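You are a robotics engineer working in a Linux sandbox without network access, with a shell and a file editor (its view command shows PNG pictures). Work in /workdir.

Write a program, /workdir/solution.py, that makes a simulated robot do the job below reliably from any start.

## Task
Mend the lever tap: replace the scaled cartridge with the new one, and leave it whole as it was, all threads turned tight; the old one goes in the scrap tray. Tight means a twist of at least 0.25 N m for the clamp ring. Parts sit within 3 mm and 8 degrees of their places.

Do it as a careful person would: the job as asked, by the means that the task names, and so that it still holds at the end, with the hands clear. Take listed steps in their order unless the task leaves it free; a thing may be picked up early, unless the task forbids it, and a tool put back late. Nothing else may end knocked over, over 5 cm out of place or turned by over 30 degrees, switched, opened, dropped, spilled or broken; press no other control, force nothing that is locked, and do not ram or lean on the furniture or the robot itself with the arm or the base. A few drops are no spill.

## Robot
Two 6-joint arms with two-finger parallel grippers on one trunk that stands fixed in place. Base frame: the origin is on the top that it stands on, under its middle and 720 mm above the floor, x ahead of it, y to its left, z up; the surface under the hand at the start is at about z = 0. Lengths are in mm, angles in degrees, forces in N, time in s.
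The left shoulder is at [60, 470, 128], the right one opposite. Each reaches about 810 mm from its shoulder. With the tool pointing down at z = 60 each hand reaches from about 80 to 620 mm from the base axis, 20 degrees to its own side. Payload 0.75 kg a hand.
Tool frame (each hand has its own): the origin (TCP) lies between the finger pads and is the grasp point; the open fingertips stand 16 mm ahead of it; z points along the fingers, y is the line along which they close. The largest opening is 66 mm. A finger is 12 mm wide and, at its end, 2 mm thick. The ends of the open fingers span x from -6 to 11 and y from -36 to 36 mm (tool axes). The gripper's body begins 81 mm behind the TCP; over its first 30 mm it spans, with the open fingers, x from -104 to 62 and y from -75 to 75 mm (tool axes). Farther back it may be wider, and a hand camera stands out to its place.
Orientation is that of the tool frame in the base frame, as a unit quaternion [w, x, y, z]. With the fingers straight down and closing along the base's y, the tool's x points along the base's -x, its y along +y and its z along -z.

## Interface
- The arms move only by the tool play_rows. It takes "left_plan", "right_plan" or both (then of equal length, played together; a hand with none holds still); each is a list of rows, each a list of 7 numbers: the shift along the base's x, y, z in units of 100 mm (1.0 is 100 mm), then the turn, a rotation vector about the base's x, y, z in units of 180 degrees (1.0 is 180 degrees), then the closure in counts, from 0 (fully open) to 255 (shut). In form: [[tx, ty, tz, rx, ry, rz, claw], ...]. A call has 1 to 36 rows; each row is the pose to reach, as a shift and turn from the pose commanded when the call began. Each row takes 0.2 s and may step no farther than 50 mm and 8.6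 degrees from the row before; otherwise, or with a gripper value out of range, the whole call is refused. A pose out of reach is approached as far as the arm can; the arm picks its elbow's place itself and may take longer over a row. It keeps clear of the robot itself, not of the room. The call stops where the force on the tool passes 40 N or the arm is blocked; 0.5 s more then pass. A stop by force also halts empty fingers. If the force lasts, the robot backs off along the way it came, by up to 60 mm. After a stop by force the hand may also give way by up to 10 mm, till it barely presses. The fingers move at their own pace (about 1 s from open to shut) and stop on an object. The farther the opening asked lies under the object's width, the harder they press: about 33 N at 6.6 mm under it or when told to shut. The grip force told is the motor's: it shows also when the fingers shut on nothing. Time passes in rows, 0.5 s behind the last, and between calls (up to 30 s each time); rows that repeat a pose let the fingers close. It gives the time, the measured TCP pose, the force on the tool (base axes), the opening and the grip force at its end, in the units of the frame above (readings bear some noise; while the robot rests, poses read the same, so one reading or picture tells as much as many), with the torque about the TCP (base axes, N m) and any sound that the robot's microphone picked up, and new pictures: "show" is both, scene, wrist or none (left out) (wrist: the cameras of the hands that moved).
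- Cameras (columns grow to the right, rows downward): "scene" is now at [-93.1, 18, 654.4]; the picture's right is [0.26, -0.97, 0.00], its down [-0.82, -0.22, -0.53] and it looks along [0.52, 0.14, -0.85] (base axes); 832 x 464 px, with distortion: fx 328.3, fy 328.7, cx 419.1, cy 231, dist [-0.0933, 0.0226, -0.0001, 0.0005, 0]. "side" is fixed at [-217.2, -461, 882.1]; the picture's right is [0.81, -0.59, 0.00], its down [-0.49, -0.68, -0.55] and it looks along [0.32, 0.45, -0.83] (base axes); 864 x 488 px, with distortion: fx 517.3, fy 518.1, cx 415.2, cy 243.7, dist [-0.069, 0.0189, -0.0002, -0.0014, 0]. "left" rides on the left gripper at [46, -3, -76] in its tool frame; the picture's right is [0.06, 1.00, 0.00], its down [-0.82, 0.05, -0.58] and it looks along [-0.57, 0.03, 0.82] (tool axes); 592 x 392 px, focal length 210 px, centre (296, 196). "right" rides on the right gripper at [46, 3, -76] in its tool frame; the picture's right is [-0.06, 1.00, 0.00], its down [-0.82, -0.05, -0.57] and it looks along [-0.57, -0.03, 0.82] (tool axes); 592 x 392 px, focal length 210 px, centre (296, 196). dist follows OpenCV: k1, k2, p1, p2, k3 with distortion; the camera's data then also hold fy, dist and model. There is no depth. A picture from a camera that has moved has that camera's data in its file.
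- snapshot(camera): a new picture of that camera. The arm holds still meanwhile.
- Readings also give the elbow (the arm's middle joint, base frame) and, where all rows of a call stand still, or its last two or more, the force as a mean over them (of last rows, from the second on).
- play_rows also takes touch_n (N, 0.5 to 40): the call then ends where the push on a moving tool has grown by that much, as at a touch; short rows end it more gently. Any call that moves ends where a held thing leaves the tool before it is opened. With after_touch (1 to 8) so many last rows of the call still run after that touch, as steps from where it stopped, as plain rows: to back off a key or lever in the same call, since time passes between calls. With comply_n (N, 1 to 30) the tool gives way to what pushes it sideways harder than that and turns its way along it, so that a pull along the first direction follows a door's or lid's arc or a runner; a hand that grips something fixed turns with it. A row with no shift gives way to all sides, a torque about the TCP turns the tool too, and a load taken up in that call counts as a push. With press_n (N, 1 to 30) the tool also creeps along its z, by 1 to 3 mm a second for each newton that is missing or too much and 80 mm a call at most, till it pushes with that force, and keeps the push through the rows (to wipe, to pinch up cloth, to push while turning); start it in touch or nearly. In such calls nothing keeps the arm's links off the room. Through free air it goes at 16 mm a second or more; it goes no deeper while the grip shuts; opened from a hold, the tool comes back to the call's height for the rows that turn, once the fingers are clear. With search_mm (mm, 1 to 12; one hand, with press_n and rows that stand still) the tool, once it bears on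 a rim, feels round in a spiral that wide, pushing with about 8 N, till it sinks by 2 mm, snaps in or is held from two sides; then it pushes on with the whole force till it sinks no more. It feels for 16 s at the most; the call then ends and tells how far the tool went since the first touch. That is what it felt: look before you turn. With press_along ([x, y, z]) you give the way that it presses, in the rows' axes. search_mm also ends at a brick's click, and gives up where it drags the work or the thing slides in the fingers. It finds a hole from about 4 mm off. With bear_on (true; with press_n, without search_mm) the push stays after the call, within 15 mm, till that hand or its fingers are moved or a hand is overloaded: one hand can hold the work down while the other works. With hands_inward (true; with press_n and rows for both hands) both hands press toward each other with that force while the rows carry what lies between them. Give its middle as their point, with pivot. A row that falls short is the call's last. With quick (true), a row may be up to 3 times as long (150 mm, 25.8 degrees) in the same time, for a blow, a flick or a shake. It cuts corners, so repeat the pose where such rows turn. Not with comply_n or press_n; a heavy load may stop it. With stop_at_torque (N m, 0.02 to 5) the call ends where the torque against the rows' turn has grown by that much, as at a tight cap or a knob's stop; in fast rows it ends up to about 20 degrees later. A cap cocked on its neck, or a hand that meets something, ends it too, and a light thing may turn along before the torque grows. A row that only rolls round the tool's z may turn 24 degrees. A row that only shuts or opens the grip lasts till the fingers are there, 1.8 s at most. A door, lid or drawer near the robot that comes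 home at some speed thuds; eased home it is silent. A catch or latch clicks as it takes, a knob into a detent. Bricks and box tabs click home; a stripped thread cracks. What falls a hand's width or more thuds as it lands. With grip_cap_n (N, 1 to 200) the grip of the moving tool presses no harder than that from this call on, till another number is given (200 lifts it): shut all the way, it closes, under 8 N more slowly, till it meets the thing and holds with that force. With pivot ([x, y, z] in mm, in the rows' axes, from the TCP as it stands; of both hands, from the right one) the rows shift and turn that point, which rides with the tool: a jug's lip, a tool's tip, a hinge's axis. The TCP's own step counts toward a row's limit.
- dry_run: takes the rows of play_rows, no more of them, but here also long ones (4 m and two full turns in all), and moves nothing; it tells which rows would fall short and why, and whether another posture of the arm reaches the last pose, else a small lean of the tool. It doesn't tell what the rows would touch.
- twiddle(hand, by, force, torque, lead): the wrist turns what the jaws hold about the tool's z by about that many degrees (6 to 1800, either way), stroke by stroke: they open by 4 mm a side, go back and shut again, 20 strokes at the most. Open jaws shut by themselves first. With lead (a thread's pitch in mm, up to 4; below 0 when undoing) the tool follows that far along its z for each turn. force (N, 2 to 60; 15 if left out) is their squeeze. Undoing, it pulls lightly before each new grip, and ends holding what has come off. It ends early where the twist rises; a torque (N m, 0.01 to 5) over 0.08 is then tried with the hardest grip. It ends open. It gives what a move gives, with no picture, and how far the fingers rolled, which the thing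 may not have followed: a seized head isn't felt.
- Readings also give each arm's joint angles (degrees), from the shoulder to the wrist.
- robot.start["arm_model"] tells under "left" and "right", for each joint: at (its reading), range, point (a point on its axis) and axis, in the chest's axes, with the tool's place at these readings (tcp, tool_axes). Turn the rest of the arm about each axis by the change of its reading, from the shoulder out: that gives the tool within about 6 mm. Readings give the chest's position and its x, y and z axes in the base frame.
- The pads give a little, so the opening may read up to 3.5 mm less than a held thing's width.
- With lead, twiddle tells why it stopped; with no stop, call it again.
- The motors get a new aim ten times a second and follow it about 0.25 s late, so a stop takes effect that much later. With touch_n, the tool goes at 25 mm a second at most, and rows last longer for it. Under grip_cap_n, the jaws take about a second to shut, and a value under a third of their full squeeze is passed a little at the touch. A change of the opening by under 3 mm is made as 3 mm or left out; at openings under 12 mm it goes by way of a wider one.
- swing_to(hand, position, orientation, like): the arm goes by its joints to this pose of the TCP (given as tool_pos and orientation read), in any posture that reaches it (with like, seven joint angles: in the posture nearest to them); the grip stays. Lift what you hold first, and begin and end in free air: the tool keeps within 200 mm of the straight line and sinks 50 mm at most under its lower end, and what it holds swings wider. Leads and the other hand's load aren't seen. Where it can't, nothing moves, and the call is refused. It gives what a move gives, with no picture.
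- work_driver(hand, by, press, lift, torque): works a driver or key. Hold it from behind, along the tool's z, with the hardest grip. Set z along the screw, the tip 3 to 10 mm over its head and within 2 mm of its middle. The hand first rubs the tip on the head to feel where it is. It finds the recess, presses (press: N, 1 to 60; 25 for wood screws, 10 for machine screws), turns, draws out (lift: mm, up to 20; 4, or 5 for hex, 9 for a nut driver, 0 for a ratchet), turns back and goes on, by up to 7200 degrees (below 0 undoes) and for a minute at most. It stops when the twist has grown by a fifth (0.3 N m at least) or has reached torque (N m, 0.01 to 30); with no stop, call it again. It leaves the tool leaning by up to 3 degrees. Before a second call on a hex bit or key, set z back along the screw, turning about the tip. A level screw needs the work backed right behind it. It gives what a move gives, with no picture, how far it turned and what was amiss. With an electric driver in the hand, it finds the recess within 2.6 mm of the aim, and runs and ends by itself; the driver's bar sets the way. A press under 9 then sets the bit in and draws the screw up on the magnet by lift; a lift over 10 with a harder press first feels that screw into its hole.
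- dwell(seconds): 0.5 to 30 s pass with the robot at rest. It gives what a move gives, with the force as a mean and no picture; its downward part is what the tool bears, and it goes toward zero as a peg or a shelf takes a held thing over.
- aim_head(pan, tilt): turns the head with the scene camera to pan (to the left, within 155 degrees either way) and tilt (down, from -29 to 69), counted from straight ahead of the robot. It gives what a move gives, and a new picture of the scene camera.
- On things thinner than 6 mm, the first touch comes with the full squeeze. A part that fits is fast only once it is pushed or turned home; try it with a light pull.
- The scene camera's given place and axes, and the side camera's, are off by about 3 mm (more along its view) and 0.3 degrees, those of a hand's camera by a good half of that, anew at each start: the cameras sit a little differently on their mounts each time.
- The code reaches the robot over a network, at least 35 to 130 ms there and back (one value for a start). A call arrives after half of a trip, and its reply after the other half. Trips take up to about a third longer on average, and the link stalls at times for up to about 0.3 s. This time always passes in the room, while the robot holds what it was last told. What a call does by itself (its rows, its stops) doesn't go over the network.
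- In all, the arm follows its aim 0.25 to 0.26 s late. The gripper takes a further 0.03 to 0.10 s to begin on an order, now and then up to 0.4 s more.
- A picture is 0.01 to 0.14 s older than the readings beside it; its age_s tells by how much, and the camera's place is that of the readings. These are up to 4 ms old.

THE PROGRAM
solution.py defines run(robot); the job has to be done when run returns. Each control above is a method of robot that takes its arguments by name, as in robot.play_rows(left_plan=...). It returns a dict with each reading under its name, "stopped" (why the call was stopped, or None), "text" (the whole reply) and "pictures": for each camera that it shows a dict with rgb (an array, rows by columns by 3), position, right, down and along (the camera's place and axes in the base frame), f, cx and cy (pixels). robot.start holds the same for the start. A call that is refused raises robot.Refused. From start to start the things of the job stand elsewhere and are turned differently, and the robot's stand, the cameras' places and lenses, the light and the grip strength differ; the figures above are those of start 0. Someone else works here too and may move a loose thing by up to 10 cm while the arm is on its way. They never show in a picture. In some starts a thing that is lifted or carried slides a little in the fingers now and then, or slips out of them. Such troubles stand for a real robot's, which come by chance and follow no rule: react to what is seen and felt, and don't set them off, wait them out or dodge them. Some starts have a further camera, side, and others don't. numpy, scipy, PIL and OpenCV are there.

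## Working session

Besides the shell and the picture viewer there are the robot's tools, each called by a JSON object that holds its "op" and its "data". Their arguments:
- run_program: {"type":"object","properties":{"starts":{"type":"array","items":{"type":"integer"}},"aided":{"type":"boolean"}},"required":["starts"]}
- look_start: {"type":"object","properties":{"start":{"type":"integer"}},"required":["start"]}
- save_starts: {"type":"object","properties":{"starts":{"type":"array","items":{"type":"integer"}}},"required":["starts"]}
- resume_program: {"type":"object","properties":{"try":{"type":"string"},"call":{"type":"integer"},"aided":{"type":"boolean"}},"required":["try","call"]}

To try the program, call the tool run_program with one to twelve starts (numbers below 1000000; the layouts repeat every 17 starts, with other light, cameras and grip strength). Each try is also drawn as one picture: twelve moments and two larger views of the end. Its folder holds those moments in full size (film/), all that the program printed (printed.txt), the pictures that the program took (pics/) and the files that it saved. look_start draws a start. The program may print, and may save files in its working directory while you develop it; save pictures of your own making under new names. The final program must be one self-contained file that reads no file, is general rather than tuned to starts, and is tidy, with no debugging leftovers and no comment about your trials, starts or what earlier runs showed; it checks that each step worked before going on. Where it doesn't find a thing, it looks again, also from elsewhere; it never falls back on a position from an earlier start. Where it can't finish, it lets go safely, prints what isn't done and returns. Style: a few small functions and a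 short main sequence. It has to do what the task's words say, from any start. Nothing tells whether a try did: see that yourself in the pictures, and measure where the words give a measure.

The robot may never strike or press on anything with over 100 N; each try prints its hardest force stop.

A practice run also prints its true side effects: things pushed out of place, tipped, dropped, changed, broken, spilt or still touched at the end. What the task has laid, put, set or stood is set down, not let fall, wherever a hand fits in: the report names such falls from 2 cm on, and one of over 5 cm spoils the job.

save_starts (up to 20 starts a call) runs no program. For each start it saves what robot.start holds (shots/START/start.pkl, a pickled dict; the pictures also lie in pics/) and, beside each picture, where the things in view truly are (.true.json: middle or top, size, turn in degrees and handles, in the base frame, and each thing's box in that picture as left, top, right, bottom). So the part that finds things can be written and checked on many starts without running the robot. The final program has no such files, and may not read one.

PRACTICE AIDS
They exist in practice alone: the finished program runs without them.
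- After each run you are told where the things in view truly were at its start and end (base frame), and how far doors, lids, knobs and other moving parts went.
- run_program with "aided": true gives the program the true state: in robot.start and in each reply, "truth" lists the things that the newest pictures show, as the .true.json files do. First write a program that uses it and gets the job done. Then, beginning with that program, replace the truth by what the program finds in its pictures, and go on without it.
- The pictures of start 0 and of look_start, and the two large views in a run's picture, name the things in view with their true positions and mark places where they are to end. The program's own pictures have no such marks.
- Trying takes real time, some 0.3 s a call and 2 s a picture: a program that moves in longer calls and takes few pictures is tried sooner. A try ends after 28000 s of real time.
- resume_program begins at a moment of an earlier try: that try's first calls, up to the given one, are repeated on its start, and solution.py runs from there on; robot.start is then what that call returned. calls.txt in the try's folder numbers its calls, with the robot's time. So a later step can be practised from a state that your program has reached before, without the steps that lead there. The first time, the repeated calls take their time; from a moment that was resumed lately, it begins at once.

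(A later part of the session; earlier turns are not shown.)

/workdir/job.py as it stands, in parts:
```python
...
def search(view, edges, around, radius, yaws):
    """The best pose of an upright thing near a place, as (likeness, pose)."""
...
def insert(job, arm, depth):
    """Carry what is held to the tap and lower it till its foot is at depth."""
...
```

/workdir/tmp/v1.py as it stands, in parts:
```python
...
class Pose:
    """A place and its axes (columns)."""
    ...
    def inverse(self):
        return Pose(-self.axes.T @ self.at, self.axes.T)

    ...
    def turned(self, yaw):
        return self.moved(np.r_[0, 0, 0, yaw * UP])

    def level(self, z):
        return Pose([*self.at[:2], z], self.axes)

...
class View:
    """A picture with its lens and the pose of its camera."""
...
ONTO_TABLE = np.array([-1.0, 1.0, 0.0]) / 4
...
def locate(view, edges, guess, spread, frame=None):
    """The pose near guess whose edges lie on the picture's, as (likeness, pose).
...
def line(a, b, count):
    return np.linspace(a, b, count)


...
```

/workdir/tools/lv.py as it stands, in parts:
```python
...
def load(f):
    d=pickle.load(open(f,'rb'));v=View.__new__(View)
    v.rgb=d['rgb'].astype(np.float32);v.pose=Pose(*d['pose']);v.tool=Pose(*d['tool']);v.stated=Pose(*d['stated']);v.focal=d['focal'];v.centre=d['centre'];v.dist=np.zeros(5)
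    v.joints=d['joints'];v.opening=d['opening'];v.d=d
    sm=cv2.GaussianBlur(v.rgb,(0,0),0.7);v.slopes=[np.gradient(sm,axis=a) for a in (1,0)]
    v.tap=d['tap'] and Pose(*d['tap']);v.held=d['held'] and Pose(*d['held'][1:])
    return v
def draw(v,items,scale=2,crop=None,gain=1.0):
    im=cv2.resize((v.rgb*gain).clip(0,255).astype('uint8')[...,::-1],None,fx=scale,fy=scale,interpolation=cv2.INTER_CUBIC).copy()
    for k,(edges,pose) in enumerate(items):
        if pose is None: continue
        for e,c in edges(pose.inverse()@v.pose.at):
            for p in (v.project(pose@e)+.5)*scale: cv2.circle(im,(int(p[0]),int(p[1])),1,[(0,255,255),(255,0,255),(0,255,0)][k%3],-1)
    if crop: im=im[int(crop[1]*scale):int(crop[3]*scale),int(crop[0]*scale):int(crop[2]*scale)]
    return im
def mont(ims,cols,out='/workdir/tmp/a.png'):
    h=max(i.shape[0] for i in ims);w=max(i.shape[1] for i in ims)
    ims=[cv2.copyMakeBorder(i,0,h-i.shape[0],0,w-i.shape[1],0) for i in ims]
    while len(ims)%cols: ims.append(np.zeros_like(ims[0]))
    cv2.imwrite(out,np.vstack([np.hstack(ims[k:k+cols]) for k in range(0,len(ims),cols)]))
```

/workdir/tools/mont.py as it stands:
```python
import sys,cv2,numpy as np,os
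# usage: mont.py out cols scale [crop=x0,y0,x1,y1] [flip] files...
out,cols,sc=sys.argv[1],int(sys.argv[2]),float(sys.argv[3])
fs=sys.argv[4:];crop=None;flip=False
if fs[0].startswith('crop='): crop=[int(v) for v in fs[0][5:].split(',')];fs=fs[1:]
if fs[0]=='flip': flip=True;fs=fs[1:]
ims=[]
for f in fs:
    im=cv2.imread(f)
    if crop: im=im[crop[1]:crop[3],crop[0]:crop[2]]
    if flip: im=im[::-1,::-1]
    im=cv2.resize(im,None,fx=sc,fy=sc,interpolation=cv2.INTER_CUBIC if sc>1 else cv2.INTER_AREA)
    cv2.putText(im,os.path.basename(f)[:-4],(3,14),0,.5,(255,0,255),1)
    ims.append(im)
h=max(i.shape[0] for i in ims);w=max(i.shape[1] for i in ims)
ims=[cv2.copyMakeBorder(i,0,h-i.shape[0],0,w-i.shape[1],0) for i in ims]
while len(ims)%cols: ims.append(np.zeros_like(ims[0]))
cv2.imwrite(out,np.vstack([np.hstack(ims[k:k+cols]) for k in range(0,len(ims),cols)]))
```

```bash
cd /workdir/runs && awk '$1>=103 && $1<=111' 026_start18/trace.txt | cut -c1-130; echo; awk '$1>=59 && $1<=67' 026_start29/trace.txt | cut -c1-130; echo; awk '$1>=163 && $1<=180' 026_start19/trace.txt | cut -c1-130; echo; awk '$1>=19 && $1<=28' 026_start26/trace.txt | cut -c1-130;  grep -n "parking" 026_start26/printed.txt; echo; awk '$1>=372' 026_start25/trace.txt | cut -c1-170; cd ..; python3 tools/mont.py tmp/a.png 3 0.7 $(ls runs/026_start26/pics/*scene.png | sed -n 2,5p) $(ls runs/026_start25/pics/*scene.png | tail -1) $(ls runs/026_start25/pics/*right.png | tail -1)
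```

```text
103 r [128.2 -18.7 124.6] [0.1 0.0] -60.02 F [-1.3 -11.2 -1.0] Tz -0.03 o 58.3 0.1 
104 r [126.9 -18.9 124.1] [-0.1 -0.1] -59.87 F [-1.2 -8.5 -0.3] Tz -0.08 o 35.4 33.2 
105 r [127.0 -17.4 124.7] [-0.4 -0.3] 59.95 F [-0.8 -5.6 -17.8] Tz -0.12 o 35.4 33.3 
106 r [126.6 -17.3 124.8] [-0.5 -0.3] 59.95 F [-0.5 -0.8 -0.5] Tz 0.01 o 58.3 0.1 
107 r [127.6 -20.1 130.8] [-0.0 -0.4] -60.33 F [1.2 2.3 0.3] Tz 0.07 o 58.3 0.0 
108 r [127.6 -17.4 127.8] [0.1 0.6] -60.28 F [1.3 1.6 2.8] Tz -0.03 o 58.3 0.1 
109 r [126.2 -19.4 122.7] [-0.0 -0.4] -60.13 F [0.1 -3.1 1.4] Tz -0.03 o 58.3 0.1 
110 r [127.4 -19.8 121.5] [-0.0 -0.6] -60.13 F [2.4 4.2 4.6] Tz -0.04 o 38.0 33.0 

59 r [174.1 30.9 122.3] [0.1 0.1] -60.13 F [3.5 15.8 0.6] Tz 0.08 o 58.1 0.0 
60 r [174.6 31.0 122.9] [0.3 0.4] -60.29 F [0.7 8.1 -0.4] Tz 0.11 o 35.3 33.2 
61 r [174.7 30.5 123.1] [-0.5 -0.3] 59.49 F [-1.9 -9.0 -9.7] Tz -0.15 o 35.3 32.4 
62 r [174.7 30.7 123.2] [-0.7 -1.1] 59.69 F [-2.9 -12.0 -19.2] Tz -0.16 o 35.3 33.1 
63 r [175.4 28.0 135.1] [-0.4 -1.1] 59.66 F [0.6 4.6 -1.8] Tz -0.01 o 58.4 0.1 
64 r [174.5 31.9 131.9] [0.6 -0.2] -60.20 F [-0.7 -2.1 2.1] Tz 0.10 o 58.4 0.0 
65 r [174.1 31.5 119.5] [0.5 0.1] -60.20 F [1.1 7.0 2.2] Tz 0.02 o 58.4 0.0 
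66 r [174.5 32.3 118.1] [0.5 0.3] -60.31 F [-0.1 1.5 1.0] Tz -0.03 o 37.8 32.9 

163 r [129.4 31.1 165.8] [-0.2 0.0] 89.03 F [-0.2 -2.4 -1.9] Tz -0.08 o 22.7 32.8 
164 r [123.6 32.9 167.3] [-0.1 0.0] 89.66 F [-1.7 -14.7 -4.9] Tz 0.00 o 22.7 32.7 
166 r [123.2 33.0 165.8] [-0.1 0.1] 89.67 F [0.6 14.3 2.2] Tz 0.03 o 22.7 33.2 
167 r [123.7 31.5 164.3] [0.1 -0.3] 89.43 F [1.2 10.0 -1.1] Tz 0.04 o 22.7 32.9 
168 r [123.1 31.7 171.2] [-0.1 0.7] 89.43 F [2.1 13.2 1.1] Tz -0.15 o 22.7 33.1 
169 r [124.3 30.7 167.1] [0.1 0.5] 89.52 F [-0.6 4.6 1.5] Tz -0.08 o 22.7 33.7 
170 r [124.7 31.3 165.8] [0.1 0.5] 89.53 F [-0.4 -0.6 2.2] Tz -0.10 o 22.7 32.6 
171 r [124.9 32.4 163.2] [0.0 0.6] 89.54 F [0.0 1.7 2.3] Tz -0.04 o 22.7 32.6 
172 r [124.2 31.2 161.3] [-0.5 0.1] 89.47 F [-0.5 0.0 0.6] Tz -0.03 o 22.7 32.8 
173 r [125.2 31.6 161.5] [-0.1 0.3] 89.38 F [1.5 11.2 1.1] Tz 0.05 o 22.7 33.2 
174 r [125.2 31.5 160.7] [-0.1 0.3] 89.39 F [1.8 11.7 0.4] Tz -0.02 o 22.7 32.6 
175 r [125.5 30.6 161.2] [0.0 0.1] 89.46 F [1.4 4.8 -3.6] Tz 0.06 o 22.7 33.4 
176 r [125.8 30.8 162.7] [0.1 0.2] 89.45 F [0.4 -0.3 -5.6] Tz 0.11 o 22.7 33.5 
177 r [124.3 32.8 163.5] [-0.1 0.7] 89.46 F [2.2 16.7 2.0] Tz 0.11 o 22.7 33.0 
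178 r [123.5 30.5 162.8] [0.0 0.1] 89.54 F [1.0 7.1 0.3] Tz -0.01 o 22.7 32.9 
179 r [123.1 31.5 163.0] [-0.0 0.5] 89.54 F [1.5 4.3 -0.8] Tz 0.00 o 22.7 32.8 

20 r [250.4 -144.2 41.5] [-0.1 1.0] 89.43 F [-0.2 0.6 2.6] Tz -0.08 o 41.2 31.9 
21 r [251.3 -147.3 34.8] [0.0 -0.1] 88.29 F [0.2 1.0 3.0] Tz 0.07 o 41.2 31.9 
22 r [250.4 -146.1 16.9] [-0.0 -0.2] 88.70 F [-0.3 -0.7 -0.5] Tz 0.01 o 41.2 32.1 stopped in row 13 (right hand): touch
23 r [250.3 -146.2 16.9] [-0.0 -0.2] 88.70 F [-0.3 -0.7 -1.2] Tz 0.01 o 60.2 0.1 
24 r [251.0 -145.0 62.6] [0.2 -0.1] 88.81 F [-0.1 0.2 -5.1] Tz 0.07 o 60.2 0.1 
26 r [251.0 -144.7 63.3] [0.2 -0.1] 88.82 F [0.8 1.7 -4.2] Tz 0.00 o 66.1 0.1 
27 r [131.0 34.3 162.9] [-0.2 -0.2] 89.07 F [2.1 15.1 2.9] Tz 0.09 o 66.1 0.1 
28 r [131.4 33.8 164.6] [0.0 -0.2] 89.17 F [1.0 9.6 -1.0] Tz -0.14 o 66.1 0.1 
11:#19 parking handle [250.0 -150.0 0.0] 25.14
19:#34 parking dome cover [0.0 -150.0 0.0] 26.88
34:#107 parking clamp ring [350.0 -180.0 0.0] 25.33

372 r [249.9 -182.7 20.4] [-0.2 0.2] 89.09 F [1.6 1.1 3.4] Tz -0.06 o 60.8 0.1 
373 r [249.4 -182.4 20.0] [-0.2 0.2] 89.34 F [0.0 0.2 4.6] Tz -0.01 o 41.2 32.6 
374 r [247.9 -184.4 23.8] [-0.5 -0.2] 89.41 F [-0.2 -0.2 -7.1] Tz 0.00 o 41.2 33.5 
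375 r [248.4 -183.8 143.8] [-0.5 -0.4] 89.18 F [1.0 0.9 0.6] Tz -0.03 o 0.0 26.1 stopped in row 4 (right hand): the held thing left the tool
379 l [171.4 281.4 230.4] [-0.7 0.6] -90.22 F [0.3 1.6 -1.1] Tz -0.04 o 65.5 0.0 
380 r [248.3 -183.8 143.7] [-0.5 -0.4] 89.18 F [2.2 0.8 0.3] Tz -0.02 o 66.1 0.1 
381 r [248.3 -183.6 179.1] [-0.8 -0.9] 89.31 F [-0.2 -0.2 -5.7] Tz 0.01 o 66.1 0.1 
```

View /workdir/tmp/a.png

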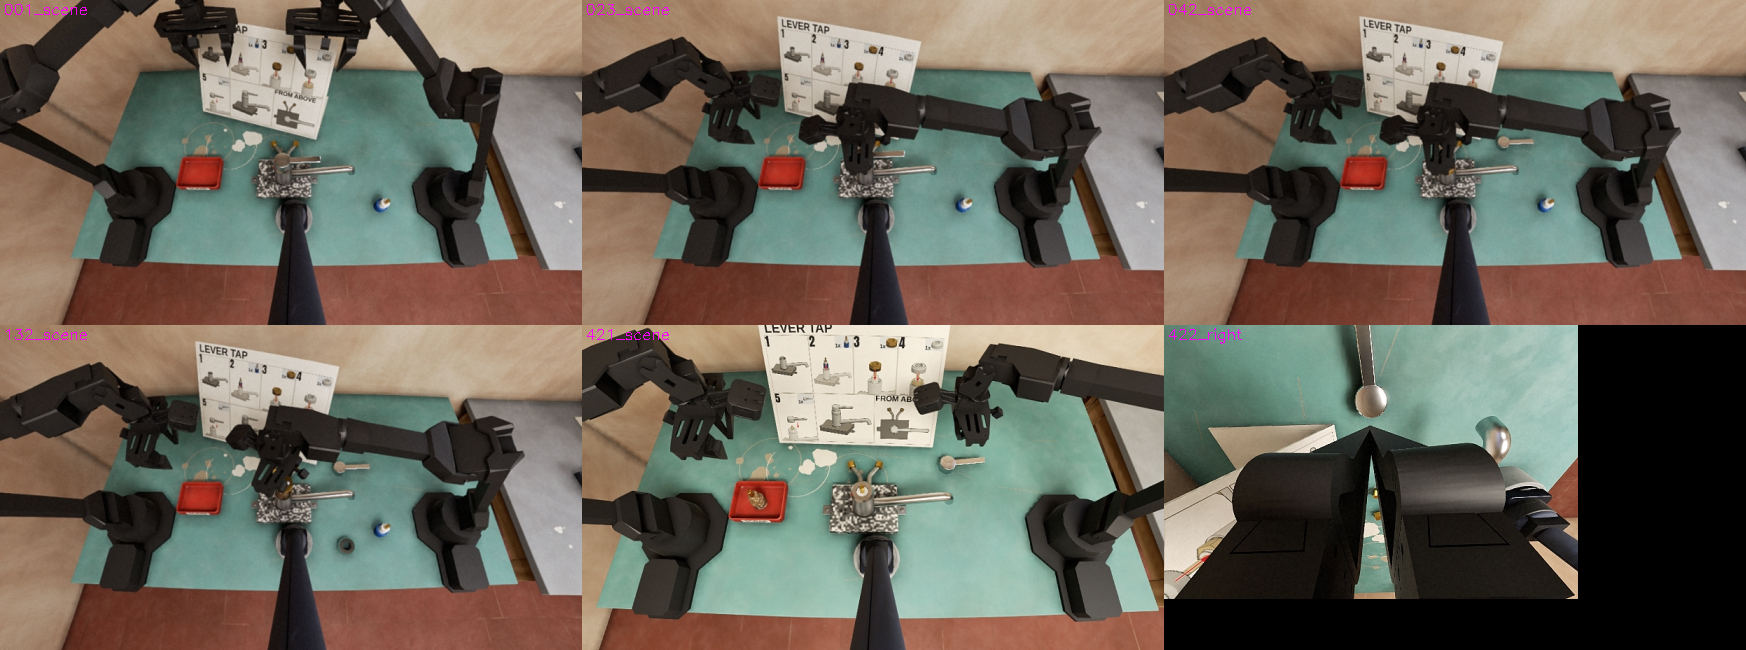

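```bash
cd /workdir/tmp && cat > ../tools/t_leaf.py <<'E'
import sys,pickle,json,time;sys.path.insert(0,'/workdir/tools')
from lv import *
def leaf(run,eye=None):
    c=np.array([[run*.5,210,132],[0,210,0],[0,-210,0],[run*.5,-210,132]],float)
    return lambda eye:[(line(.97*a+.03*b,.03*a+.97*b,n),ONTO_TABLE) for a,b,n in zip(c,c[1:],(14,40,14))]
ims=[]
for s in range(17):
    d=pickle.load(open(f'/workdir/shots/{s}/start.pkl','rb'));v=View(d['pictures']['scene'])
    t={q['name']:q for c in ('side','scene') for q in json.load(open(f'/workdir/shots/{s}/pics/000_{c}.true.json'))['things']}['lever tap leaflet']
    T=Pose(t['centre']).level(0).turned(t['yaw']+90)@Pose([-96,0,0])
    out=[]
    for run in (60,80,100,120,140):
        sc,p=locate(v,leaf(run),T,[3,3,.5,.01,.01,1]);out.append('%.2f'%sc+str((T.inverse()@p).at[:2].round()))
    t0=time.time();sc,p=search(v,leaf(100),np.array([350.,0,0]),200,range(-30,31,3))
    print(s,T.at[:2].round(),t['yaw']+90,*out,'|',round(sc,2),(T.inverse()@p).at[:2].round(),'%.1f'%(time.time()-t0))
    if s<4: ims.append(draw(v,[(leaf(100),T)],1))
mont(ims,2)
E
python3 ../tools/t_leaf.py
```

```text
0 [289.  32.] 11.0 0.66[-2.  3.] 0.68[-2.  3.] 0.75[-2.  3.] 0.81[-2.  3.] 0.86[-2.  2.] | 0.75 [-2.  3.] 10.7
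1 [ 318. -138.] -20.0 0.82[1. 3.] 0.89[1. 2.] 0.94[1. 2.] 0.95[1. 2.] 0.93[1. 1.] | 0.94 [1. 3.] 10.7
2 [283.  22.] 2.0 0.63[5. 3.] 0.68[5. 3.] 0.77[5. 3.] 0.81[5. 3.] 0.81[5. 2.] | 0.77 [5. 3.] 10.6
3 [388.  28.] -6.0 0.82[1. 0.] 0.86[1. 0.] 0.90[1. 0.] 0.91[1. 0.] 0.90[ 1. -0.] | 0.9 [ 1. -0.] 10.4
4 [ 323. -140.] 4.0 0.68[-3. -1.] 0.70[-3.  0.] 0.75[-3.  1.] 0.80[-3.  1.] 0.84[-3.  2.] | 0.75 [-3.  1.] 10.2
5 [ 336. -149.] -18.0 0.79[-1. -2.] 0.85[-1. -1.] 0.91[-1. -1.] 0.92[-1. -1.] 0.92[-1. -2.] | 0.91 [-1. -1.] 9.7
6 [322. -88.] -6.0 0.69[5. 1.] 0.74[5. 1.] 0.82[5. 1.] 0.86[ 5. -0.] 0.83[ 5. -2.] | 0.82 [6. 1.] 10.4
7 [ 368. -155.] 2.0 0.81[ 1. -3.] 0.84[ 1. -3.] 0.88[ 1. -3.] 0.89[ 1. -2.] 0.83[ 1. -2.] | 0.88 [ 1. -3.] 11.1
8 [309.  58.] -2.0 0.72[-3.  1.] 0.75[-3.  1.] 0.77[-3.  1.] 0.81[-3. -0.] 0.89[-3. -1.] | 0.78 [-3.  0.] 10.8
9 [322. 128.] -17.0 0.84[ 1. -2.] 0.87[ 2. -2.] 0.89[ 1. -2.] 0.88[ 1. -2.] 0.79[ 1. -2.] | 0.89 [ 2. -2.] 11.0
10 [ 338. -154.] -12.0 0.79[2. 1.] 0.84[2. 2.] 0.89[2. 2.] 0.92[2. 3.] 0.89[2. 1.] | 0.9 [2. 3.] 11.3
11 [331. -51.] 13.0 0.78[-5.  1.] 0.79[-5.  1.] 0.82[-5.  1.] 0.87[-5.  2.] 0.85[-5.  2.] | 0.82 [-5.  2.] 9.9
12 [351. -34.] -17.0 0.83[-1.  3.] 0.86[-1.  2.] 0.89[-1.  1.] 0.93[-1.  1.] 0.93[-1.  1.] | 0.9 [-1.  1.] 9.9
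13 [322. -29.] 6.0 0.77[-2.  5.] 0.82[-2.  5.] 0.88[-2.  5.] 0.93[-2.  6.] 0.94[-3.  6.] | 0.89 [-2.  6.] 10.1
14 [386.  -7.] 15.0 0.78[-2. -2.] 0.80[-2. -2.] 0.82[-2. -2.] 0.87[-2. -1.] 0.91[-2. -0.] | 0.83 [-3. -1.] 10.6
15 [ 362. -100.] 16.0 0.68[-7. -3.] 0.71[-7. -3.] 0.74[-7. -3.] 0.80[-7. -3.] 0.83[-7. -4.] | 0.74 [-7. -3.] 10.3
16 [ 296. -119.] -12.0 0.78[2. 3.] 0.82[2. 3.] 0.88[2. 3.] 0.93[2. 3.] 0.94[2. 3.] | 0.89 [2. 4.] 9.9
```

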